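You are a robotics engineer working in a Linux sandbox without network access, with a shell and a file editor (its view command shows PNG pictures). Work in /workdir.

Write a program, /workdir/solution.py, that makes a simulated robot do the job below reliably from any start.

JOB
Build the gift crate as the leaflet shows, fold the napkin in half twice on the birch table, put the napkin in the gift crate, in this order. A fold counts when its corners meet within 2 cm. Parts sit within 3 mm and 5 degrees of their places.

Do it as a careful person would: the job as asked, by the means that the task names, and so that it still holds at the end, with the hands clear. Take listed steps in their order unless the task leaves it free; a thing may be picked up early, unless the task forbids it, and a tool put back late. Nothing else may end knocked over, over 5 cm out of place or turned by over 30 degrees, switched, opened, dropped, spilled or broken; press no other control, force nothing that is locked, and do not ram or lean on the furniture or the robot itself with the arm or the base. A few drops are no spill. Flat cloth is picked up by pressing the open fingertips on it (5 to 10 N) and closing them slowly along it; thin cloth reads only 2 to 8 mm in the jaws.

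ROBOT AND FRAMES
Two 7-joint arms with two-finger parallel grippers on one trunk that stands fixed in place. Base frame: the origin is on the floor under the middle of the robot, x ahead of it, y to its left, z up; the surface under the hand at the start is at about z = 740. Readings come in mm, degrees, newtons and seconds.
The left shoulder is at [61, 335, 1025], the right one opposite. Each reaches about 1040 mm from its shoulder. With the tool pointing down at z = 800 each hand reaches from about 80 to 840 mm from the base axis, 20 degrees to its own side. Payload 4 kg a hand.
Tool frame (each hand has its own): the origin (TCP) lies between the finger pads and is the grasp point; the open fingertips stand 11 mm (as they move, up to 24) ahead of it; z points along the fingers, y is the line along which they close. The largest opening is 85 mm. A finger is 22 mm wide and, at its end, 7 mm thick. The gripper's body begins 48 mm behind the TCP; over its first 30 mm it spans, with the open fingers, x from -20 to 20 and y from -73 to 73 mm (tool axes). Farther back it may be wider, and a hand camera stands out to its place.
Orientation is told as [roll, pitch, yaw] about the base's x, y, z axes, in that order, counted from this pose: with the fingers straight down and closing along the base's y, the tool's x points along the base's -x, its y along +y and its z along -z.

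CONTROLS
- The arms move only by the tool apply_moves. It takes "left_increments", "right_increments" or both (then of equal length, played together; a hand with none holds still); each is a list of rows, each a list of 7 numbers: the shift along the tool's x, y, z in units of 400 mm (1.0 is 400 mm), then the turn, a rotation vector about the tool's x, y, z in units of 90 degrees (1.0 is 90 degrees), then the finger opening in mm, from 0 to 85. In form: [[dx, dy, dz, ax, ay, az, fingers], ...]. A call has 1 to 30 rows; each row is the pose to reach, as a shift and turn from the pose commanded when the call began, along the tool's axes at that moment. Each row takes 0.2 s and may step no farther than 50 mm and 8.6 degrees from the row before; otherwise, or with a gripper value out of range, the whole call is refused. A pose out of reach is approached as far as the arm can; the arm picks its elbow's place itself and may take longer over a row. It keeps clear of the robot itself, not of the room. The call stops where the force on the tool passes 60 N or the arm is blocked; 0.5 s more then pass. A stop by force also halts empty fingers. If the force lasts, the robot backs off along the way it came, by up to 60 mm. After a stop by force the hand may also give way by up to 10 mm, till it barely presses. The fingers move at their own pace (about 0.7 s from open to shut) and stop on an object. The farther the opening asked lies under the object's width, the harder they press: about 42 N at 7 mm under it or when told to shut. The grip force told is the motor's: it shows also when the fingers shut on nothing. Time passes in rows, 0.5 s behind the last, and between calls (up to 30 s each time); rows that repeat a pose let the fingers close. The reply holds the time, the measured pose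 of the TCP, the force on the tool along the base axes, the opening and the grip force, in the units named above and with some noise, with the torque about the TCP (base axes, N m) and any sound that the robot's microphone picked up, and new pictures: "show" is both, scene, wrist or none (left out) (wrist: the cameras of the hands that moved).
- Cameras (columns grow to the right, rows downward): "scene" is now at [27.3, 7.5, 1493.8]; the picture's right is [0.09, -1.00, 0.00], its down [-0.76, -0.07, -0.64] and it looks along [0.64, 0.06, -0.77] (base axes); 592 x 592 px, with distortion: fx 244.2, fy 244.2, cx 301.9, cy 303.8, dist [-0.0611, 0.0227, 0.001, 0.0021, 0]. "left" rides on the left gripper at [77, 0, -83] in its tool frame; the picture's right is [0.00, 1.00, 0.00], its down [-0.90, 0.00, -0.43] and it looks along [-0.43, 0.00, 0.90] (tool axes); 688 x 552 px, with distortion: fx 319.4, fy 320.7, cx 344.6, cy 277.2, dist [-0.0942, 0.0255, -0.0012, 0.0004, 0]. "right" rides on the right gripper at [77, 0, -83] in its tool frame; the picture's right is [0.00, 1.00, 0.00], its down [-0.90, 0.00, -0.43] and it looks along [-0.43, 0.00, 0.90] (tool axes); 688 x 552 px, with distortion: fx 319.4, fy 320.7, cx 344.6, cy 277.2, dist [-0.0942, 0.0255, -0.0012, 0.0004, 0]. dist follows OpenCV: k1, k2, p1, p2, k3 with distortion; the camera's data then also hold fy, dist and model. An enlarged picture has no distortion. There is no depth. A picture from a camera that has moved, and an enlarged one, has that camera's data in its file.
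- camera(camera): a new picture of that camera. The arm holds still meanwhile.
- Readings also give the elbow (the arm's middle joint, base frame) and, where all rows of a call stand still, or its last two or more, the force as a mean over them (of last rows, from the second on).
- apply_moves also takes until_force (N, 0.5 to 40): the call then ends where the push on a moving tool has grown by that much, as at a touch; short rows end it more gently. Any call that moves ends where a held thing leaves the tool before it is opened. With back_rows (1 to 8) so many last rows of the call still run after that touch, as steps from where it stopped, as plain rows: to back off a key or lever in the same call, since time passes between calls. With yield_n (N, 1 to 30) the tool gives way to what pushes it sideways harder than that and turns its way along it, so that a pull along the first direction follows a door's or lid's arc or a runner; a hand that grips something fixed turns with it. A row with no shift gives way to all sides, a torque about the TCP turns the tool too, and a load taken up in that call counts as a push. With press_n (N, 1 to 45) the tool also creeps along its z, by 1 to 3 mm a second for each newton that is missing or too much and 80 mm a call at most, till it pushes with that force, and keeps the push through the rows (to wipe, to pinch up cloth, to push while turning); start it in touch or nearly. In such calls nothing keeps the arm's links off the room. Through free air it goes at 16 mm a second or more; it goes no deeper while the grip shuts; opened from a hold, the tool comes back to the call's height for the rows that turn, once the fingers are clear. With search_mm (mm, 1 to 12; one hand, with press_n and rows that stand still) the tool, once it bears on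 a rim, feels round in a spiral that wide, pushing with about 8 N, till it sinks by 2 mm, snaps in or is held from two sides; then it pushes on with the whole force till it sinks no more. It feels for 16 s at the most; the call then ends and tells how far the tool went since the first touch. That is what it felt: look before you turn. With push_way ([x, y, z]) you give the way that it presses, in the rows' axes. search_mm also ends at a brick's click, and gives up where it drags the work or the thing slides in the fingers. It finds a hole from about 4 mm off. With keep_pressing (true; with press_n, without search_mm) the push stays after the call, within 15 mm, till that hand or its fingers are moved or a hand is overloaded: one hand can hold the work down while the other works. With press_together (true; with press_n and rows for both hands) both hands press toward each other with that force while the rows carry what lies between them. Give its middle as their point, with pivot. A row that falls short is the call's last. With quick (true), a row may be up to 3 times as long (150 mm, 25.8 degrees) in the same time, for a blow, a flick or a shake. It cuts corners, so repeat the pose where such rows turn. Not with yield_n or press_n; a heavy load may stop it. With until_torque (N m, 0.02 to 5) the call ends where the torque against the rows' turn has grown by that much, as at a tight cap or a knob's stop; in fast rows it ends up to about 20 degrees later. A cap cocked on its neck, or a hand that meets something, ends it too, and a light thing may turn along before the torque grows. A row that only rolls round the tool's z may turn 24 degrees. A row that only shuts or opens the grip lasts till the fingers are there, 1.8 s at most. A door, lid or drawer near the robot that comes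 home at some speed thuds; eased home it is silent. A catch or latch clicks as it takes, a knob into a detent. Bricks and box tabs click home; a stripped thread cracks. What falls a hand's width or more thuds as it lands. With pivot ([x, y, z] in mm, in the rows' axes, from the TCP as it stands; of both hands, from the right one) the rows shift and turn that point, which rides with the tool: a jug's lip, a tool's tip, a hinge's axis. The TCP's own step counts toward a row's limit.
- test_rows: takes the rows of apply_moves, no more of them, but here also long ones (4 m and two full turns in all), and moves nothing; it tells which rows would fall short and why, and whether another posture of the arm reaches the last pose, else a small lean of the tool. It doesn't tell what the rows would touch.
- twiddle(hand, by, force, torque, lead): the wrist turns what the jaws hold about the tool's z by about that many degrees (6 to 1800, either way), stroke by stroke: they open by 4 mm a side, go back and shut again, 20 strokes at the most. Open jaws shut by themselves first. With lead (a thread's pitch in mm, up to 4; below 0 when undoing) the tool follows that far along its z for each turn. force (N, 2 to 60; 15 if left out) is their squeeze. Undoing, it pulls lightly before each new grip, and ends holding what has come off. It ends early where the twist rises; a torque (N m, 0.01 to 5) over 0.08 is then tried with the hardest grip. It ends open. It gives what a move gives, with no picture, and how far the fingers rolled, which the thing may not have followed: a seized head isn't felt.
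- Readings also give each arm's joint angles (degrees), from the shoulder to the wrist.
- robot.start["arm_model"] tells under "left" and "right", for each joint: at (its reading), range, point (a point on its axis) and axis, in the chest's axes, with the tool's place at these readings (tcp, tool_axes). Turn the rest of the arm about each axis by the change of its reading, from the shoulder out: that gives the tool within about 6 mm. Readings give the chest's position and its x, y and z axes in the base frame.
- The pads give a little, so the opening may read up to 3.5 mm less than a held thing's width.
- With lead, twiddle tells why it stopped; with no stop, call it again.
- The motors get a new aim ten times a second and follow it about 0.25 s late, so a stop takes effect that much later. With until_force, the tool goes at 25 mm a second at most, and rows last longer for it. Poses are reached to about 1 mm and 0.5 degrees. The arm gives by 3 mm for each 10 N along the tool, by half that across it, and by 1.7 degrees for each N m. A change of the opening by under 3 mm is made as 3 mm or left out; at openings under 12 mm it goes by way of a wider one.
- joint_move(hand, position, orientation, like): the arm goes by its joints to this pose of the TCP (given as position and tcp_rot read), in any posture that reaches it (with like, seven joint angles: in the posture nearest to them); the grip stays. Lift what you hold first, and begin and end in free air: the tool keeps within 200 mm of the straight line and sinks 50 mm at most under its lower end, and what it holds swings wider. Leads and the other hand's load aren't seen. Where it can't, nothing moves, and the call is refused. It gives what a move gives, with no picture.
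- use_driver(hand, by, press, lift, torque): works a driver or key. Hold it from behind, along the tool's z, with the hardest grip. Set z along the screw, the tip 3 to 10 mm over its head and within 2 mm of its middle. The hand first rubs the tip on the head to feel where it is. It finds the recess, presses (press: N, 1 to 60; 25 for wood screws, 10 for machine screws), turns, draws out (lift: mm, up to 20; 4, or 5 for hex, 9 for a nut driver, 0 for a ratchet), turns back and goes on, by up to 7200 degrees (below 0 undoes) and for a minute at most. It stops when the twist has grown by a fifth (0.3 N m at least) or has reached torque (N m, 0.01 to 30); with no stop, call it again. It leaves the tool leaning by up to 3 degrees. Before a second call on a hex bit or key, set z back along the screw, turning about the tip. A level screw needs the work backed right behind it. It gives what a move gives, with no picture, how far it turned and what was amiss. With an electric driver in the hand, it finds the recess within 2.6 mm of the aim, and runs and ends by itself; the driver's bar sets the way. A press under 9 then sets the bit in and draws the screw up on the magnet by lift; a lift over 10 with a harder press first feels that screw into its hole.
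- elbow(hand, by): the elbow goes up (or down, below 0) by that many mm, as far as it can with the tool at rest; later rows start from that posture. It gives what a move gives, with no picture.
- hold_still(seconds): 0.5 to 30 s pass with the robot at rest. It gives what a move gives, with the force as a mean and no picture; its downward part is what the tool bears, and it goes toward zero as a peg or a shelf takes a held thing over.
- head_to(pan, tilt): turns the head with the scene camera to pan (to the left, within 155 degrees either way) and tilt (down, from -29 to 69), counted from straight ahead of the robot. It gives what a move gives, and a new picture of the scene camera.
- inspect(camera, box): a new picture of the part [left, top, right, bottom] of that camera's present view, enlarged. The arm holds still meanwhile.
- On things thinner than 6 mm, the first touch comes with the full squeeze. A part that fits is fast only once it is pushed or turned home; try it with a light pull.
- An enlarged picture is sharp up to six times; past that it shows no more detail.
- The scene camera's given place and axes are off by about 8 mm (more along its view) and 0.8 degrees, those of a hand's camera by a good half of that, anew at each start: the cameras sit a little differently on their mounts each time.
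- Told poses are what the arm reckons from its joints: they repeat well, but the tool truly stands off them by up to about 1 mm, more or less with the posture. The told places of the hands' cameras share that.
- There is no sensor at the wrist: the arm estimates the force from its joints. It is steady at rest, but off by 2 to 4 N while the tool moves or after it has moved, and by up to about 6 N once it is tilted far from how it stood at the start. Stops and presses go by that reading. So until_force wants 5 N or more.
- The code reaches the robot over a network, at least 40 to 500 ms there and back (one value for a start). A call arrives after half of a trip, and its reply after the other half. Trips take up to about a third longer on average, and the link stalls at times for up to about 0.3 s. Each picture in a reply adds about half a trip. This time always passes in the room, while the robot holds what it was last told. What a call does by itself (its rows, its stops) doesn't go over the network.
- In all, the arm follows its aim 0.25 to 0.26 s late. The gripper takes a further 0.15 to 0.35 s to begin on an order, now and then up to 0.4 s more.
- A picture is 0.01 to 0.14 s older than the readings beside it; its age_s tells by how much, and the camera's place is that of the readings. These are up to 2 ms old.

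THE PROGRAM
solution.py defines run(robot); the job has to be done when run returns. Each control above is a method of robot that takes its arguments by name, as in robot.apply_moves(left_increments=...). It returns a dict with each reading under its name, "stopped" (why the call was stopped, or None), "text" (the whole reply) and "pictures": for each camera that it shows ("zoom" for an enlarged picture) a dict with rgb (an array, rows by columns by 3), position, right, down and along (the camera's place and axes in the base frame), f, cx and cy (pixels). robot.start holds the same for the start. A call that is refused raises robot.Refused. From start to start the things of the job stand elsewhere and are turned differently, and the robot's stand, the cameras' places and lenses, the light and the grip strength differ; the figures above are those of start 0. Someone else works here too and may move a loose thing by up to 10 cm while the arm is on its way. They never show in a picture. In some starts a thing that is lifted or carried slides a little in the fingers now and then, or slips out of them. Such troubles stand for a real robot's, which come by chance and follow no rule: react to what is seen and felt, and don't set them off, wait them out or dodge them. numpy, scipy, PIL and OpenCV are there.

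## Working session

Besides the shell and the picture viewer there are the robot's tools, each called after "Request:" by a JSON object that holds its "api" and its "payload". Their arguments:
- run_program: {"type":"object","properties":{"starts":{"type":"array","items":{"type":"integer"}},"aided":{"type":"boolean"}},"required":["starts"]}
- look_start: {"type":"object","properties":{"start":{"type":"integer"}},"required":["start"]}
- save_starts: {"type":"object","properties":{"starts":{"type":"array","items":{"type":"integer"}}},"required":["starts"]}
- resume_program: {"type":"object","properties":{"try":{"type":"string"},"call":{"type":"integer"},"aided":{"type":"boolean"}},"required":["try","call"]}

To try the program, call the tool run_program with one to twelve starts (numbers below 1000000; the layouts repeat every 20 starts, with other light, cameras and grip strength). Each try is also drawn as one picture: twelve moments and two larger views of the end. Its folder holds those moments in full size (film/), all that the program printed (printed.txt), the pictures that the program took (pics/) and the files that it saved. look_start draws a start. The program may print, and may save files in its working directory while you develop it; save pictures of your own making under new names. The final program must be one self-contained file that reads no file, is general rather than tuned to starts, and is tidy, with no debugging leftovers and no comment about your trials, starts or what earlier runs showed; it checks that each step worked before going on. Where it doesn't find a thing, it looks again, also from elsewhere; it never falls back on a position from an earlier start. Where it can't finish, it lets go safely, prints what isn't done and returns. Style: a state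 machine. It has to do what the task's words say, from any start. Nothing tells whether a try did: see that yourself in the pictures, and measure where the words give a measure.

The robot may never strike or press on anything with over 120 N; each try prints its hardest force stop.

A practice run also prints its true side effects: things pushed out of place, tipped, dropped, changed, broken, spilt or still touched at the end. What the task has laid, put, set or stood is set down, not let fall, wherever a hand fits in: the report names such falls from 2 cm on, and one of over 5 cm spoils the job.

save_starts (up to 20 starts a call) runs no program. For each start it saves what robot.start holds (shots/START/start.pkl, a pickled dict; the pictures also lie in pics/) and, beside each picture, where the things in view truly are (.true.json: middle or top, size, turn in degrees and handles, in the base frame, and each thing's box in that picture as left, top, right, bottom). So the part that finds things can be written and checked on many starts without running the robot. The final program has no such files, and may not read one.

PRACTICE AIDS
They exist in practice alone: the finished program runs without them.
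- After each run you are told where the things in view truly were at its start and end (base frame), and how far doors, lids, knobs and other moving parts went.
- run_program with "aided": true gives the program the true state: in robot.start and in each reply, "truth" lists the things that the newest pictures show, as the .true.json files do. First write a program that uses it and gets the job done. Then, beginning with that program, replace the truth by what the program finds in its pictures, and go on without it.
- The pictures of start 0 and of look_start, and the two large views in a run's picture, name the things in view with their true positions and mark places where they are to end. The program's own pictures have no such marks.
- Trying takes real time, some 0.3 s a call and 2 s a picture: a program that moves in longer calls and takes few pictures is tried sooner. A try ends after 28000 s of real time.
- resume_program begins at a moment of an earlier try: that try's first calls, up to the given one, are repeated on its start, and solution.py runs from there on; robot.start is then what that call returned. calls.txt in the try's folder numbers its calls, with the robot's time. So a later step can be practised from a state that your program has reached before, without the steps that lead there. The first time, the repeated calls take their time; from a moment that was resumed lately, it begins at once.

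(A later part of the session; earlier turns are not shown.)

```bash
cd /workdir && ls && wc -l src/*.py && cat src/g_fold.py
```

```text
dev
keep
pics
runs
shots
solution.py
src
start0
v
  358 src/a_core.py
  218 src/b_slats.py
  232 src/c_crate.py
  150 src/d_cloth.py
  332 src/f_build.py
  426 src/g_fold.py
  117 src/z_run.py
 1833 total


# ---------------------------------------------------------------- folding the napkin

LEAST_PINCH = 1.2       # the jaws read at least this much with cloth between them
SPREAD_SIDE = 284.0     # the square to whose corners the fingertips draw the napkin

PINCH_OPENING, PINCH_PRESS = 33.0, 7.0
GRIP_BACK, HALF_INSET, SHORT, NEARER, Q_BACK, QUARTER_INSET, END = 86, 30, 30, 6, 65, 43, 42
PATS = [(1, 8)]
FOUR_LAYERS = (2.65, 6.0)
HALF_PRESS, QUARTER_PRESS = (2, 7), (3, 7)


def gap_between(first, second):
    """The least room between two hands at these poses."""
    a, b = (position + HAND_BALLS[:, :3] @ axes.T for position, axes in (first, second))
    return float((np.linalg.norm(a[:, None] - b, axis=-1) - HAND_BALLS[:, 3] - HAND_BALLS[:, 3:]).min())


class Carry:
    """Both hands with cloth between their fingertips.

    A stop is their middle, then the yaw of the line from the right one to the left, and their span.
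    """

    def __init__(self, left, right):
        self.hands = (left, right)
        self.stop = np.hstack([(left.tip + right.tip) / 2, yaw_of(left.tip - right.tip), dist(left.tip[:2], right.tip[:2])])
        self.own_axes = [turn(UP, -self.yaw) @ hand.axes for hand in self.hands]

    @property
    def middle(self):
        return self.stop[:3]

    @property
    def yaw(self):
        return self.stop[3]

    @property
    def span(self):
        return self.stop[4]

    def poses(self, stop):
        yaw, span = stop[3:]
        return [hand.within_reach(stop[:3] + heading(yaw) * hand.sign * span / 2, turn(UP, yaw) @ axes)
                for hand, axes in zip(self.hands, self.own_axes)]

    def go(self, *stops, step=12.0):
        """Through the stops; what a stop leaves out stays as it was."""
        poses = []
        for middle, *rest in stops:
            stop = np.array([*middle, *rest, *self.stop[3 + len(rest):]])
            count = int(max(dist(stop[:3], self.middle) / 45, abs(stop[3] - self.yaw) / 10)) + 1
            poses += [self.poses(between) for between in np.linspace(self.stop, stop, count + 1)[1:]]
            self.stop = stop
        go_together(self.hands, poses, step)
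        dbg('carried', self.stop.round(), [h.width for h in self.hands], tc(self.hands[0].robot) if self.stop[2] > 800 else '')
        if min(hand.width for hand in self.hands) < LEAST_PINCH / 2:
            raise Interrupted("the napkin has left the fingers")


class Folder:
    """The states that fold the napkin and lay it in the crate. Each returns the state that follows."""

    def __init__(self, work):
        self.work, self.left, self.right = work, work.left, work.right
        self.hands = (self.left, self.right)
        self.near_edge = self.left_edge = None      # the table's
        self.lane = self.fold_lane = None           # the y at which the napkin is spread, and laid once folded
        self.tray = self.bundle = self.carry = None
        self.half = self.left_end = self.quarter = self.off_middle = None

    # -- seeing

    def over_table(self, x, y, height):
        return np.array([x, y, self.work.table_z + height])

    def from_edge(self, ahead, y, height):
        return self.over_table(self.near_edge + ahead, y, height)

    def travel(self, hand, pose, opening=None):
        self.work.travel(hand, pose, self.work.table_z + CARRY_HEIGHT, opening)

    def park_right(self):
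        self.travel(self.right, (self.over_table(400, self.work.crate.middle[1] - 330, 320), tool_axes(-90)), 60)

    def look_at(self, point, yaw, distance):
        self.travel(self.left, self.left.within_reach(point, tool_axes(yaw), distance), 85)
        return self.left.look()

    def cloth_in(self, view, height=2.0):
        work = self.work
        grid = Grid((self.near_edge - 30, work.crate.middle[1]), (self.near_edge + 600, self.left_edge + 30),
                    work.table_z + height, 1.0)
        return Cloth(view, grid, ~work.crate.covers(grid.points) & (work.stand.gap_to(grid.points) > 0))

    def survey(self, point, distance, height=2.0):
        """The napkin as the left hand sees it from above a place."""
        self.park_right()
        cloth = self.cloth_in(self.look_at(point - [0, 30, 0], 90, distance), height)
        dbg('survey', round(cloth.area), cloth.count, cloth.fields.shape[:2], cloth.middle.round(), round(cloth.yaw), round(cloth.size(cloth.ahead)), round(cloth.size(cloth.aside)), tl())
        return cloth

    # -- handling

    def on_table(self, hand, point, yaw, opening):
        """The pose with both open fingertips on the table; the hand leans if the arm needs it."""
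        for lean in sorted(range(-30, 31, 2), key=abs):
            axes = tool_axes(yaw, lean)
            pose = (at_height(point, self.work.table_z) - axes[:, 2] * fingertip_reach(opening), axes)
            if hand.reaches(*pose):
                return pose
        raise Trouble("the napkin is out of reach")

    def hover(self, poses, opening):
        """Brings the hands over their poses, each from its own side."""
        room = max(0.0, 300 - (poses[0][0][1] - poses[1][0][1])) / 2
        dbg('hands gap', gap_between(*poses))
        for hand, (position, axes) in zip(self.hands, poses):
            beside = at_height(position, self.work.table_z + CARRY_HEIGHT) + [0, hand.sign * room, 0]
            self.travel(hand, hand.within_reach(beside, axes, 0), opening)
        go_together(self.hands, [[raised(pose, 60) for pose in poses]], 25)

    def touch_down(self, poses, height):
        go_together(self.hands, [[raised(pose, height) for pose in poses]], 20)
        for hand, pose in zip(self.hands, poses):
            hand.settle(*raised(pose, height))
            hand.feel(*raised(pose, -8), 5)

    def pinch(self, cloth, points):
        """Presses the open fingertips on the cloth and shuts them along it in stages. Tells whether both hold it."""
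        yaw = yaw_of(points[0] - points[1])
        dbg('pinch at', np.round(points, 1)[:, :2].tolist())
        poses = [self.on_table(hand, point, yaw + own, PINCH_OPENING)
                 for hand, point, own in zip(self.hands, points, (0, -180))]
        self.hover(poses, PINCH_OPENING)
        if not cloth.still_shows_in(self.left.look()):
            self.withdraw()
            return False
        self.touch_down(poses, 14)
        widths = [*np.linspace(PINCH_OPENING, 20, 6), 20, 20, 20, *np.linspace(20, 12, 6)[1:], *[12] * 4, *[0] * 5]
        rows = [[0.0] * 6 + [float(width)] for width in widths]
        reply = self.work.robot.apply_moves(left_increments=rows, right_increments=rows, press_n=PINCH_PRESS)
        for hand in self.hands:
            hand.note(reply)
            hand.opening = 0.0
        dbg('pinch', [h.width for h in self.hands], tc(self.work.robot))
        self.carry = Carry(*self.hands)
        if min(hand.width for hand in self.hands) < LEAST_PINCH:
            self.let_go()
            return False
        return True

    def shove_up(self, cloth, edge, outward, yaw, inset, thickness, press):
        """With one fingertip on the cloth, the other shoves its edge up against it. Tells whether four layers are held.

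        The hand rolls as the fingers near each other, so that the outer one keeps to the table.
        """
        left, opening = self.left, inset + 10.0
        level = self.on_table(left, edge, nearest_turn(yaw_of(outward) + 90, yaw, 180), opening)[1]
        inner = at_height(edge - outward * inset, self.work.table_z + thickness)

        def pose_at(width):
            roll = turn(np.cross(UP, outward), np.degrees(np.arcsin(thickness / (width + 7))))
            return inner + roll @ (outward * width / 2 - level[:, 2] * fingertip_reach(width)), roll @ level

        start = pose_at(opening)
        self.travel(left, raised(start, 60), opening)
        if not cloth.still_shows_in(left.look()):
            return False
        left.go(raised(start, 18), step=15)
        left.settle(*raised(start, 18))
        left.feel(*raised(start, -8), 5)
        widths = [*[opening] * 6, *np.linspace(opening, 12, int((opening - 12) / 3.2) + 1), *[12] * 3, *[0] * 5]
        rows = []
        for reached, left.opening in zip(widths, widths[1:]):
            position, axes = pose_at(max(reached, 12))
            rows.append(left.row((position + left.position - start[0], axes)))
        left.note(self.work.robot.apply_moves(left_increments=rows, press_n=press))
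        dbg('plough', left.width, left.tip.round(1), tc(self.work.robot))
        if FOUR_LAYERS[0] < left.width < FOUR_LAYERS[1]:
            return True
        left.grip(36)
        left.go(raised(left.pose, 40), step=12)
        along = np.cross(UP, outward)
        self.pat([at_height(edge - outward * 9 + along * k, self.work.table_z) for k in (45, 25, -35, -55)],
                 nearest_turn(yaw_of(outward), 135, 180))
        dbg('plough undone', tc(self.work.robot))
        return False

    def pat(self, points, yaw):
        """Presses the open fingertips down at these points; the arm's give makes about 12 N of it."""
        left = self.left
        poses = [left.within_reach(point, tool_axes(yaw), fingertip_reach(PINCH_OPENING)) for point in points]
        self.work.travel(left, raised(poses[0], 32), min(left.position[2], poses[0][0][2] + 90), PINCH_OPENING)
        for pose in poses:
            left.go(raised(pose, 32))
            left.command([raised(pose, height) for height in (20, 10, 4, *[-1.5] * 5, 8, 20, 32)])

    def withdraw(self):
        """Both hands up, then apart."""
        up = [hand.tip + UP * max(0.0, self.work.table_z + 95 - hand.tip[2]) for hand in self.hands]
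        room = np.array([0, max(0.0, 260 - (up[0][1] - up[1][1])) / 2, 0])
        go_together(self.hands, [[hand.within_reach(tip + room * hand.sign * share, hand.axes)
                                  for hand, tip in zip(self.hands, up)] for share in (0, 1)], 20)

    def let_go(self):
        for hand in self.hands:
            hand.opening = 36.0
        command_all({hand: [hand.pose] * 3 for hand in self.hands})
        self.withdraw()

    def draw_apart(self, starts, ends):
        """Presses the shut fingertips on two points of the cloth and slides them to others."""
        axes = [tool_axes(150), tool_axes(-90)]
        starts, ends = ([hand.within_reach(at_height(point, self.work.table_z), own)
                         for hand, point, own in zip(self.hands, points, axes)] for points in (starts, ends))
        if gap_between(*starts) < 0:
            raise Trouble("the corners lie too close together")
        self.hover(starts, 0)
        self.touch_down(starts, 28)
        ways = [hand.way(start, end) for hand, start, end in zip(self.hands, starts, ends)]
        count = int(max(max(dist(start[0], end[0]) / 12, angle / 5)
                        for start, end, (_, angle) in zip(starts, ends, ways))) + 1
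        for shares in np.array_split(np.linspace(0, 1, count + 1)[1:], count // 26 + 1):
            if command_all({hand: [raised(pose_at(share), hand.tip[2] - self.work.table_z) for share in shares]
                            for hand, (pose_at, _) in zip(self.hands, ways)}, press_n=5):
                raise Interrupted(self.left.stopped)
        dbg('dragged', [h.tip.round() for h in self.hands])
        self.withdraw()

    def spread_corners(self):
        """The corners of the square to which the napkin is drawn, clear of the tray: two near, two far."""
        far = np.array([self.from_edge(318, self.lane + hand.sign * SPREAD_SIDE / 2, 0) for hand in self.hands])
        while self.tray.gap_to(np.linspace(*far, 30)).min() < 24:
            far[:, 0] -= 1
        return far - [SPREAD_SIDE, 0, 0], far

    # -- states: out of the tray

    def get_to_know(self):
        """Sets the left camera right by the crate's pegs, and finds the table's edges."""
        work, left = self.work, self.left
        mark(work.robot, 'built')
        self.park_right()
        left.take_posture(self.over_table(430, 300, 320), 90)
        views = [self.look_at(work.crate.middle + UP * PEG_HEIGHT, yaw, distance)
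                 for yaw, distance in ((0, 140), (20, 330), (90, 230), (180, 130), (225, 310))]
        mount, fit = calibrate_on_pegs(views, work.crate)
        dbg('mount L', mount, fit)
        left.mount = mount
        inside = self.over_table(420, work.crate.middle[1] + 370, 0)
        view = self.look_at(inside, 90, 360)
        view.cast = left.cast = colour_cast(view, work.stand)
        dbg('cast', left.cast)
        self.near_edge = inside[0] - table_edge(view, inside, heading(180), 245)
        inside = self.from_edge(170, inside[1] + 200, 0)
        self.left_edge = inside[1] + table_edge(view, inside, heading(90), 230)
        crate_end = work.crate.pegs()[:, 1].max() + 20
        self.lane = max(crate_end + 215, min(self.left_edge - 285, 335))
        self.fold_lane = max(crate_end + 205, 230)
        dbg('edges', self.near_edge, self.left_edge, self.lane)
        self.bundle = self.cloth_in(view, 25).middle
        return self.draw_out

    def draw_out(self):
        """Takes the bundle by a crest of its near edge and draws it out of the tray, toward the robot."""
        left = self.left
        view = self.look_at(at_height(self.bundle, self.work.table_z + TRAY_HEIGHT), 180, 200)
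        cloth = self.cloth_in(view, 22)
        self.tray, fit = find_tray(view, at_height(cloth.middle, self.work.table_z + TRAY_HEIGHT), 25)
        ahead, aside = heading(self.tray.yaw), heading(self.tray.yaw + 90)
        dbg('tray', self.tray.middle, self.tray.yaw, fit, 'cloth', (cloth.middle - self.tray.middle) @ turn(UP, self.tray.yaw), cloth.yaw - self.tray.yaw, cloth.area)
        crest = self.tray.middle - ahead * 68 + aside * 14
        axes = tool_axes(self.tray.yaw + 180)
        pose = left.within_reach(at_height(crest, self.work.table_z + 20), axes)
        self.travel(left, raised(pose, 70), 50)
        left.go(pose, step=12)
        left.opening = 0.0
        left.note(self.work.robot.apply_moves(left_increments=[[0.0] * 6 + [float(w)] for w in (42, 34, 26, 18, 0, 0, 0)]))
        dbg('snatch', left.width)
        tips = [self.over_table(*crest[:2], 45), self.over_table(*(crest - ahead * 70)[:2], 35),
                self.from_edge(40, self.lane, 25), self.from_edge(40, self.lane, 5)]
        left.go(*(left.within_reach(tip, axes) for tip in tips), step=15)
        left.grip(40)
        left.go(left.within_reach(left.tip + UP * 90, axes), step=18)
        return self.spread_near

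    def spread_near(self):
        """Draws the two near corners apart; where room is short, they go over the table's edge."""
        cloth = self.survey(self.from_edge(180, self.lane + 30, 0), 330)
        ends = self.spread_corners()[0]
        overhang = max(0.0, self.near_edge + 22 - ends[0, 0])
        self.draw_apart([cloth.farthest(yaw, 15, cloth.farthest(yaw, 15)[0] + overhang) for yaw in (115, 235)],
                        ends + [overhang, 0, 0])
        return self.spread_far

    def spread_far(self):
        """Draws the two far corners apart and away, which also rolls out what is tucked under at the near ones."""
        cloth = self.survey(self.from_edge(180, self.lane + 30, 0), 330)
        self.draw_apart([cloth.farthest(yaw, 15) for yaw in (45, -45)], self.spread_corners()[1])
        return self.pinch_middle

    # -- states: the folds

    def pinch_middle(self):
        """Pinches the open napkin at both ends of its middle line."""
        cloth = self.survey(self.from_edge(170, self.lane, 0), 300)
        mark(self.work.robot, 'flat')
        rows, columns = cloth.fields.shape[:2]
        hangs_over = cloth.border(cloth.middle, -cloth.ahead)[0] < self.near_edge + 12
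        if columns != 8 or not 8 - hangs_over <= rows <= 8 or cloth.count < 46:
            return self.spread_near
        on_stripe = cloth.fields[-5:-3].mean(0)
        on_stripe = on_stripe[np.isfinite(on_stripe[:, 0])]
        if len(on_stripe) < 6:
            return self.spread_near
        to_hem = -cloth.ahead if hangs_over else cloth.to_hem(cloth.ahead)
        hem_beside, points = cloth.to_hem(cloth.aside), []
        for rough, outward in ((on_stripe[-1], cloth.aside), (on_stripe[0], -cloth.aside)):
            middle = cloth.stripe(cloth.border(rough, outward) - outward * FIELD / 2, cloth.ahead) + to_hem * STRIPE / 2
            points.append(cloth.border(middle, outward) - outward * (17 - STRIPE * (hem_beside @ outward > 0)))
        return self.lay_half if self.pinch(cloth, points) else self.pinch_middle

    def lay_half(self):
        """Lifts the napkin, so that it hangs in halves, and draws it over the table's edge onto the top."""
        carry = self.carry
        carry.go((carry.middle + UP * 20, carry.yaw, min(290, carry.span + 15)), (carry.middle + UP * 185,))
        carry.go((self.from_edge(-15, self.fold_lane, 185), 90), step=18)
        carry.go(*((self.from_edge(ahead, self.fold_lane, height),)
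                   for ahead, height in ((-15, 60), (25, 25), (120, 14), (262, 6))))
        self.let_go()
        dbg('FOLDED 1')
        return self.pinch_half

    def pinch_half(self):
        """Takes both layers of the half at the middle of its right end."""
        cloth = self.survey(self.from_edge(190, self.fold_lane, 0), 260, 3)
        mark(self.work.robot, 'half')
        if cloth.fields.shape[1] != 8 or cloth.count < 27:
            raise Trouble("the half is untidy")
        ahead, aside = cloth.ahead, cloth.aside
        ends = []
        for outward in (aside, -aside):
            crease = cloth.border(cloth.middle + outward * 120, ahead)
            ends.append(cloth.border(crease - ahead * GRIP_BACK, outward, 8))
            dbg('top length', (crease - cloth.stripe(crease - ahead * 75, ahead)) @ ahead)
        ends[0] = ends[0] + aside * STRIPE * (cloth.to_hem(aside) @ aside > 0)
        dbg('ends', ends)
        self.half, self.left_end = cloth, ends[0]
        return self.lay_quarter if self.shove_up(cloth, ends[1], -aside, 180, HALF_INSET, *HALF_PRESS) else self.pinch_half

    def lay_quarter(self):
        """Carries the right end over to the left one, lets go, and strokes out the strip that was pinched."""
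        left, ahead, aside = self.left, self.half.ahead, self.half.aside
        start, axes = left.tip, left.axes
        end = self.left_end - aside * SHORT - ahead * NEARER
        arc = [left.within_reach(at_height(start + (end - start) * share, self.work.table_z + height), axes)
               for share, height in ((0.04, 30), (0.25, 90), (0.5, 130), (0.6, 122), (0.8, 75), (0.93, 35), (1, 20))]
        left.go(*arc, step=12)
        dbg('over', left.width, tc(self.work.robot))
        left.grip(36)
        left.go(*(left.within_reach(left.tip + aside * out + UP * up, left.axes)
                  for out, up in ((20, 3), (35, 20), (35, 50))), step=10)
        dbg('QUARTER', tc(self.work.robot))
        return self.smooth_quarter

    def smooth_quarter(self):
        """Pats down the edge that the fingers have bent up, and sets the second crease."""
        cloth = self.survey(self.left_end - self.half.aside * 45, 200, 5)
        ahead, aside = cloth.ahead, cloth.aside
        for way, inset in PATS:
            edge = cloth.border(cloth.middle, aside * way, 50) - aside * way * inset
            self.pat([at_height(edge + ahead * along, self.work.table_z) for along in (45, 25, -35, -55)], cloth.yaw + 90)
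            dbg('patted', way, tc(self.work.robot))
        return self.pinch_quarter

    # -- states: into the crate

    def pinch_quarter(self):
        """Takes all layers of the quarter at the first crease."""
        cloth = self.survey(self.left_end - self.half.aside * 45, 200, 5)
        mark(self.work.robot, 'quarter')
        ahead, aside = cloth.ahead, cloth.aside
        corner = cloth.border(cloth.middle + ahead * 45, aside)
        edge = cloth.border(corner - aside * Q_BACK, ahead, 10)
        self.quarter, self.off_middle = cloth, (edge - cloth.middle) @ aside
        return self.lay_in_crate if self.shove_up(cloth, edge, ahead, 90, QUARTER_INSET, *QUARTER_PRESS) else self.pinch_quarter

    def lay_in_crate(self):
        """Draws the hanging quarter over the crate's left wall and sets it down on the floor."""
        work, left, ahead = self.work, self.left, self.quarter.ahead

        def over_crate(aside, height):
            yaw = nearest_turn(work.crate.yaw, 0, 90)
            tip = work.crate.middle + heading(yaw) * self.off_middle + heading(yaw + 90) * aside + UP * height
            return left.within_reach(tip, tool_axes(yaw))

        left.go(*(left.within_reach(left.tip - ahead * back + UP * up, left.axes)
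                  for back, up in ((8, 30), (70, 115), (100, 175))), step=13)
        dbg('hang', left.width, tc(work.robot))
        left.go(over_crate(160, 175), step=20)
        seen = work.crate.middle
        if not work.measure_crate(left, left.look(), work.crate, work.built, 4):
            dbg('crate has moved')
        left.go(*(over_crate(*stop) for stop in ((150, 130), (96, 80), (0, 55), (12 - END, 36), (-END, 8))), step=12)
        dbg('down', left.width, tc(work.robot))
        left.grip(36)
        left.go(raised(left.pose, 80), step=15)
        dbg('IN', tc(work.robot), work.crate.middle, work.crate.yaw)
        yaw = nearest_turn(work.crate.yaw, 0, 90)
        for spots in ([(self.off_middle, -50), (self.off_middle, -30)], [(72, -35), (72, 25), (72, 45)]):
            self.pat([work.crate.middle + heading(yaw) * a + heading(yaw + 90) * b for a, b in spots], yaw)
            dbg('IN', tc(work.robot), work.crate.middle, work.crate.yaw)
        return self.check_crate

    def check_crate(self):
        self.look_at(self.work.crate.middle, 0, 200)
        dbg('END', tl())
        return None

    def recover(self):
        dbg(st(self.left)); dbg(st(self.right))
        for h in self.hands: dbg('int',[l for l in h.reply['text'].split('\n') if 'row' in l]); h.look()
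        raise Trouble("stopped")
```

```bash
cd /workdir && cat src/a_core.py
```

```text
"""Builds the gift crate, folds the napkin twice on the table and lays it in the crate.

Lengths are in mm and angles in degrees, in the base frame unless said otherwise.
"""
import collections
import itertools

import cv2
import numpy as np
from scipy import ndimage, optimize, stats
from scipy.spatial.transform import Rotation

UP = np.array([0.0, 0.0, 1.0])
TOOL_DOWN = np.diag([-1.0, 1.0, -1.0])
USUAL_CAST = np.array([0.05, -0.1])     # the tints of white, until a camera's own are measured


class Trouble(Exception):
    """The job cannot be carried on."""


class Interrupted(Exception):
    """A move through free air was stopped: the hand met something or lost what it held."""


# ---------------------------------------------------------------- geometry

def unit(v):
    v = np.asarray(v, float)
    return v / np.linalg.norm(v, axis=-1, keepdims=True)


def dist(a, b):
    return float(np.linalg.norm(np.asarray(a, float) - np.asarray(b, float)))


def heading(yaw):
    return np.array([np.cos(np.radians(yaw)), np.sin(np.radians(yaw)), 0.0])


def yaw_of(v):
    return float(np.degrees(np.arctan2(v[1], v[0])))


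def nearest_turn(angle, to, period=360.0):
    """The angle, give or take whole periods, that lies nearest to another."""
    return to + (angle - to + period / 2) % period - period / 2


def at_height(p, z):
    return np.array([p[0], p[1], z], float)


def turn(axis, angle):
    return Rotation.from_rotvec(unit(axis) * angle, degrees=True).as_matrix()


def tool_axes(yaw, lean=0.0):
    """Fingers down and turned by yaw; a lean above 0 tips the hand toward its camera's side."""
    return turn(UP, yaw) @ turn([0, 1, 0], -lean) @ TOOL_DOWN


def fingertip_reach(opening):
    """How far the fingertips stand ahead of the TCP."""
    return float(np.interp(opening, [0, 14, 26, 40, 60, 85], [24.0, 24.4, 23.9, 22.4, 18.8, 11.0]))


# ---------------------------------------------------------------- pictures

class View:
    """A picture with its camera, set right by the mount's error (shift, rotation vector) and the colour cast."""

    def __init__(self, picture, mount=np.zeros(6), cast=USUAL_CAST):
        self.picture, self.cast = picture, cast
        self.rgb = np.asarray(picture["rgb"])
        self.height, self.width = self.rgb.shape[:2]
        self.set_mount(mount)
        self.focal = np.array([picture["f"], picture.get("fy", picture["f"])], float)
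        self.centre = np.array([picture["cx"], picture["cy"]], float) - 0.5
        self.distortion = np.array(picture.get("dist", np.zeros(5)), float)
        self.smooth = cv2.GaussianBlur(self.rgb.astype(np.float32), (0, 0), 0.8)

    def set_mount(self, mount):
        told = np.column_stack([self.picture[k] for k in ("right", "down", "along")])
        self.position = np.asarray(self.picture["position"], float) + told @ mount[:3]
        self.axes = told @ Rotation.from_rotvec(mount[3:], degrees=True).as_matrix()

    def _distort(self, x, y):
        k1, k2, p1, p2, k3 = self.distortion
        r2 = x * x + y * y
        gain = 1 + r2 * (k1 + r2 * (k2 + r2 * k3))
        return (x * gain + 2 * p1 * x * y + p2 * (r2 + 2 * x * x),
                y * gain + p1 * (r2 + 2 * y * y) + 2 * p2 * x * y)

    def project(self, points):
        local = (np.asarray(points, float) - self.position) @ self.axes
        depth = np.maximum(local[..., 2], 1.0)
        x, y = self._distort(np.clip(local[..., 0] / depth, -9, 9), np.clip(local[..., 1] / depth, -9, 9))
        return np.stack([x, y], -1) * self.focal + self.centre

    def ray(self, pixels):
        seen = (np.asarray(pixels, float) - self.centre) / self.focal
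        ideal = seen.copy()
        for _ in range(12):
            ideal += seen - np.stack(self._distort(ideal[..., 0], ideal[..., 1]), -1)
        return unit(np.concatenate([ideal, np.ones_like(ideal[..., :1])], -1) @ self.axes.T)

    def on_level(self, pixels, z):
        rays = self.ray(pixels)
        return self.position + rays * ((z - self.position[2]) / rays[..., 2:])

    def shows(self, points, margin=2):
        px = self.project(points)
        return ((px[..., 0] >= margin) & (px[..., 0] < self.width - margin)
                & (px[..., 1] >= margin) & (px[..., 1] < self.height - margin))

    def mm_per_pixel(self, point):
        return dist(point, self.position) / self.focal[0]

    def colours(self, points):
        return sample(self.smooth, self.project(points))

    def tints(self, points):
        """Red and blue against green, as log ratios: shade hardly changes them."""
        colours = self.colours(points)
        red, green, blue = np.moveaxis(np.log(colours + 8.0), -1, 0)
        cut_off = 0.12 * ramp(colours[..., 0], 235, 252) * ramp(red - green, 0.1, 0.25)
        return red - green + cut_off - self.cast[0], blue - green - self.cast[1]

    def outline_fit(self, points, tangents, shifts, faint):
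        """How well (up to 1) a model outline lies on the picture's edges, for each shift in pixels.

        faint is the relative step in colour per pixel that counts as half an edge.
        """
        pixels = self.project(points)
        along = unit(self.project(points + 0.1 * tangents) - pixels)
        at = pixels + shifts[..., None, :]
        level = np.linalg.norm(sample(self.smooth, at), axis=-1) + 20
        edge, clutter = (np.linalg.norm(sample(self.smooth, at + d / 2) - sample(self.smooth, at - d / 2), axis=-1)
                         for d in (along[:, ::-1] * [1, -1], along))
        return ((edge - clutter) / (edge + clutter + faint * level)).mean(-1)


def square_of_shifts(span, step):
    steps = np.arange(-span, span + step / 2, step)
    return np.stack(np.meshgrid(steps, steps, indexing="ij"), -1)


def sample(image, pixels):
    shape = pixels.shape[:-1]
    flat = pixels.astype(np.float32).reshape(-1, 2)
    flat = np.pad(flat, ((0, -len(flat) % 1024), (0, 0))).reshape(-1, 1024, 2)
    found = cv2.remap(image, flat, None, cv2.INTER_LINEAR, borderMode=cv2.BORDER_REPLICATE)
    return found.reshape(-1, *image.shape[2:])[:int(np.prod(shape))].reshape(*shape, *image.shape[2:])


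def ramp(values, zero, one):
    return np.clip((values - zero) / (one - zero), 0, 1)


class Grid:
    """A level raster in space: rows run along x, columns along y."""

    def __init__(self, low, high, z, step):
        self.low, self.z, self.step = np.array(low[:2], float), z, step
        x, y = np.meshgrid(np.arange(low[0], high[0], step), np.arange(low[1], high[1], step), indexing="ij")
        self.points = np.stack([x, y, np.full_like(x, z, dtype=float)], -1)
        self.shape = x.shape

    def point(self, cells):
        xy = self.low + np.asarray(cells, float) * self.step
        return np.concatenate([xy, np.full_like(xy[..., :1], self.z)], -1)

    def cell(self, points):
        return (np.asarray(points, float)[..., :2] - self.low) / self.step

    def read(self, image, points):
        return ndimage.map_coordinates(image, np.moveaxis(self.cell(points), -1, 0), order=1)


def peak(scores):
    """Place of the highest score in a 2D array, between its cells."""
    best = np.array(np.unravel_index(np.argmax(scores), scores.shape))
    place = best.astype(float)
    for axis, step in enumerate(np.eye(2, dtype=int)):
        if 0 < best[axis] < scores.shape[axis] - 1:
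            a, b, c = (scores[tuple(best + k * step)] for k in (-1, 0, 1))
            place[axis] += 0.5 * (a - c) / min(a - 2 * b + c, -1e-9)
    return place


# ---------------------------------------------------------------- arms

class Hand:
    """One arm with its gripper and camera. A pose is a pair: the TCP's position and the tool's axes."""

    def __init__(self, robot, side):
        self.robot, self.side = robot, side
        self.sign = 1 if side == "left" else -1
        self.shoulder = np.array(robot.start["arm_model"][side]["point"][1]) + robot.start["chest position"]
        self.mount, self.cast = np.zeros(6), USUAL_CAST
        self.note(robot.start)
        self.opening = min(self.width, 85.0)

    def note(self, reply):
        self.position = np.array(reply[self.side + "_position"], float)
        self.axes = Rotation.from_euler("xyz", reply[self.side + "_tcp_rot"], degrees=True).as_matrix() @ TOOL_DOWN
        self.width = reply[self.side + "_grip_width"]
        self.joints = reply[self.side + "_joint angles"]
        self.stopped = reply["stopped"]
        self.reply = reply

    @property
    def pose(self):
        return self.position, self.axes

    @property
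    def tip(self):
        return self.position + self.axes[:, 2] * fingertip_reach(self.opening)

    def wrist_yaw(self, axes):
        """Yaw, counted within the range that this arm's wrist turns through."""
        return nearest_turn(yaw_of(axes[:, 1]) - 90, 140 * self.sign)

    def reaches(self, position, axes):
        wrist = position - 309.5 * axes[:, 2]
        bend = self.sign * (self.wrist_yaw(axes) - yaw_of(wrist - self.shoulder))
        return 256 < dist(wrist, self.shoulder) < 720 and 5 < bend < 325

    def within_reach(self, point, axes, ahead=24.0):
        """The pose with this point so far ahead of the TCP, leaning and turned as far as the arm needs it."""
        bend = self.sign * (self.wrist_yaw(axes) - yaw_of(point - self.shoulder))
        axes = turn(UP, self.sign * (np.clip(bend, 8, 322) - bend)) @ axes
        hinge = np.cross(UP, self.shoulder - point)
        for lean in sorted(np.arange(-55, 56), key=abs):
            leaning = turn(hinge, lean) @ axes
            if 265 < dist(point - (309.5 + ahead) * leaning[:, 2], self.shoulder) < 712:
                return point - ahead * leaning[:, 2], leaning
        raise Trouble("the napkin is out of reach")

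    def over_shoulder_zone(self, position, axes):
        """The pose, raised if the arm cannot fold so far."""
        wrist = position - 309.5 * axes[:, 2] - self.shoulder
        if np.linalg.norm(wrist) < 255:
            position = position + UP * (np.sqrt(255 ** 2 - wrist[0] ** 2 - wrist[1] ** 2) - wrist[2])
        return position, axes

    def way(self, start, end):
        """The straight way between two poses, as a function of its share, and the angle turned on it."""
        spin = self.wrist_yaw(end[1]) - self.wrist_yaw(start[1])
        rest = Rotation.from_matrix(start[1].T @ turn(UP, -spin) @ end[1]).as_rotvec(degrees=True)

        def pose_at(share):
            return (start[0] + (end[0] - start[0]) * share,
                    turn(UP, spin * share) @ start[1] @ Rotation.from_rotvec(rest * share, degrees=True).as_matrix())

        return pose_at, abs(spin) + np.linalg.norm(rest)

    def path(self, stops, step=40.0, swing=8.0):
        """Poses along straight ways from here through the stops; the wrist turns as its range allows."""
        poses = [self.pose]
        for stop in stops:
            pose_at, angle = self.way(poses[-1], stop)
            count = int(np.ceil(max(dist(stop[0], poses[-1][0]) / step, angle / swing) - 1e-3))
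            poses += [pose_at(share) for share in np.linspace(0, 1, count + 1)[1:]]
        return poses[1:] or poses

    def row(self, pose):
        shift = self.axes.T @ (pose[0] - self.position) / 400
        spin = Rotation.from_matrix(self.axes.T @ pose[1]).as_rotvec(degrees=True) / 90
        return [float(v) for v in (*shift, *spin, self.opening)]

    def command(self, poses, **options):
        self.note(self.robot.apply_moves(**{self.side + "_increments": [self.row(pose) for pose in poses]}, **options))

    def go(self, *stops, opening=None, step=40.0):
        """Through free air by way of the stops."""
        if opening is not None:
            self.opening = opening
        poses = [self.over_shoulder_zone(*pose) for pose in self.path(stops, step)]
        while poses:
            chunk, poses = poses[:14], poses[14:]
            self.command(self.path(chunk, 49.0, 8.5)[:30])
            if self.stopped:
                raise Interrupted(self.stopped)
            if dist(self.position, chunk[-1][0]) > 12 or dist(self.axes, chunk[-1][1]) > 0.15:
                raise Interrupted("the arm fell short")

    def feel(self, position, axes, force=6.0, step=2.5):
        """Slowly toward a pose, until the hand meets something. Tells whether it did."""
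        self.command(self.path([(position, axes)], max(step, dist(position, self.position) / 30)), until_force=force)
        return bool(self.stopped)

    def settle(self, position, axes):
        """Small corrections until the pose is met closely."""
        for _ in range(4):
            off = np.degrees(Rotation.from_matrix(self.axes.T @ axes).magnitude())
            if dist(self.position[:2], position[:2]) + 1.8 * off < 0.7 and abs(self.position[2] - position[2]) < 1.5:
                break
            self.go((position, axes))

    def rise(self, z, step=40.0):
        if self.position[2] < z - 3:
            self.go((at_height(self.position, z), self.axes), step=step)

    def grip(self, opening):
        self.opening = opening
        self.command([self.pose] * 3)

    def take_posture(self, position, yaw):
        """Goes to a pose with the elbow up and out, and the wrist's range centred as planned."""
        bearing = yaw_of(position - self.shoulder) * self.sign
        like = [-bearing - 20, 25, -30, 95, 15, 62, float(np.clip(165 + bearing - self.sign * yaw, -170, 170))]
        self.note(self.robot.joint_move(hand=self.side, position=[float(v) for v in position],
                                        orientation=[0.0, 0.0, float(nearest_turn(yaw, 0))], like=like))

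    def look(self):
        return View(_seen(self.robot.camera(camera=self.side))["pictures"][self.side], self.mount, self.cast)

    def look_closer(self, view, points, margin):
        """An enlarged picture round the points, with a margin in pixels."""
        pixels, size = view.project(points), np.array([view.width, view.height], float)
        low, high = pixels.min(0) - margin, pixels.max(0) + margin
        half = size / 2 * np.clip(((high - low) / size).max(), 1 / 6, 1)
        middle = np.clip((low + high) / 2, half, size - half)
        box = [int(round(v)) for v in (*(middle - half), *(middle + half))]
        return View(self.robot.inspect(camera=self.side, box=box)["pictures"]["zoom"], self.mount, self.cast)


def command_all(poses, **options):
    """Plays the poses of one or both hands, given by hand, in one call."""
    robot = next(iter(poses)).robot
    reply = robot.apply_moves(**{hand.side + "_increments": [hand.row(pose) for pose in own]
                                 for hand, own in poses.items()}, **options)
    for hand in poses:
        hand.note(reply)
    return reply["stopped"]


def go_together(hands, stops, step):
    """Moves the hands in step; each stop holds a pose for each of them."""
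    stops = list(stops)
    while stops:
        poses, last = {hand: [] for hand in hands}, [hand.pose for hand in hands]
        while stops:
            ways = [hand.way(start, end) for hand, start, end in zip(hands, last, stops[0])]
            count = int(np.ceil(max(max(dist(start[0], end[0]) / step, angle / 7, 0.1)
                                    for start, end, (_, angle) in zip(last, stops[0], ways))))
            shares = np.linspace(0, 1, count + 1)[1:31 - len(poses[hands[0]])]
            for hand, (pose_at, _) in zip(hands, ways):
                poses[hand] += [pose_at(share) for share in shares]
            if len(shares) < count:
                break
            last = stops.pop(0)
        if command_all(poses):
            raise Interrupted(hands[0].stopped)
        if any(dist(hand.position, poses[hand][-1][0]) > 12 for hand in hands):
            raise Interrupted("an arm fell short")
```

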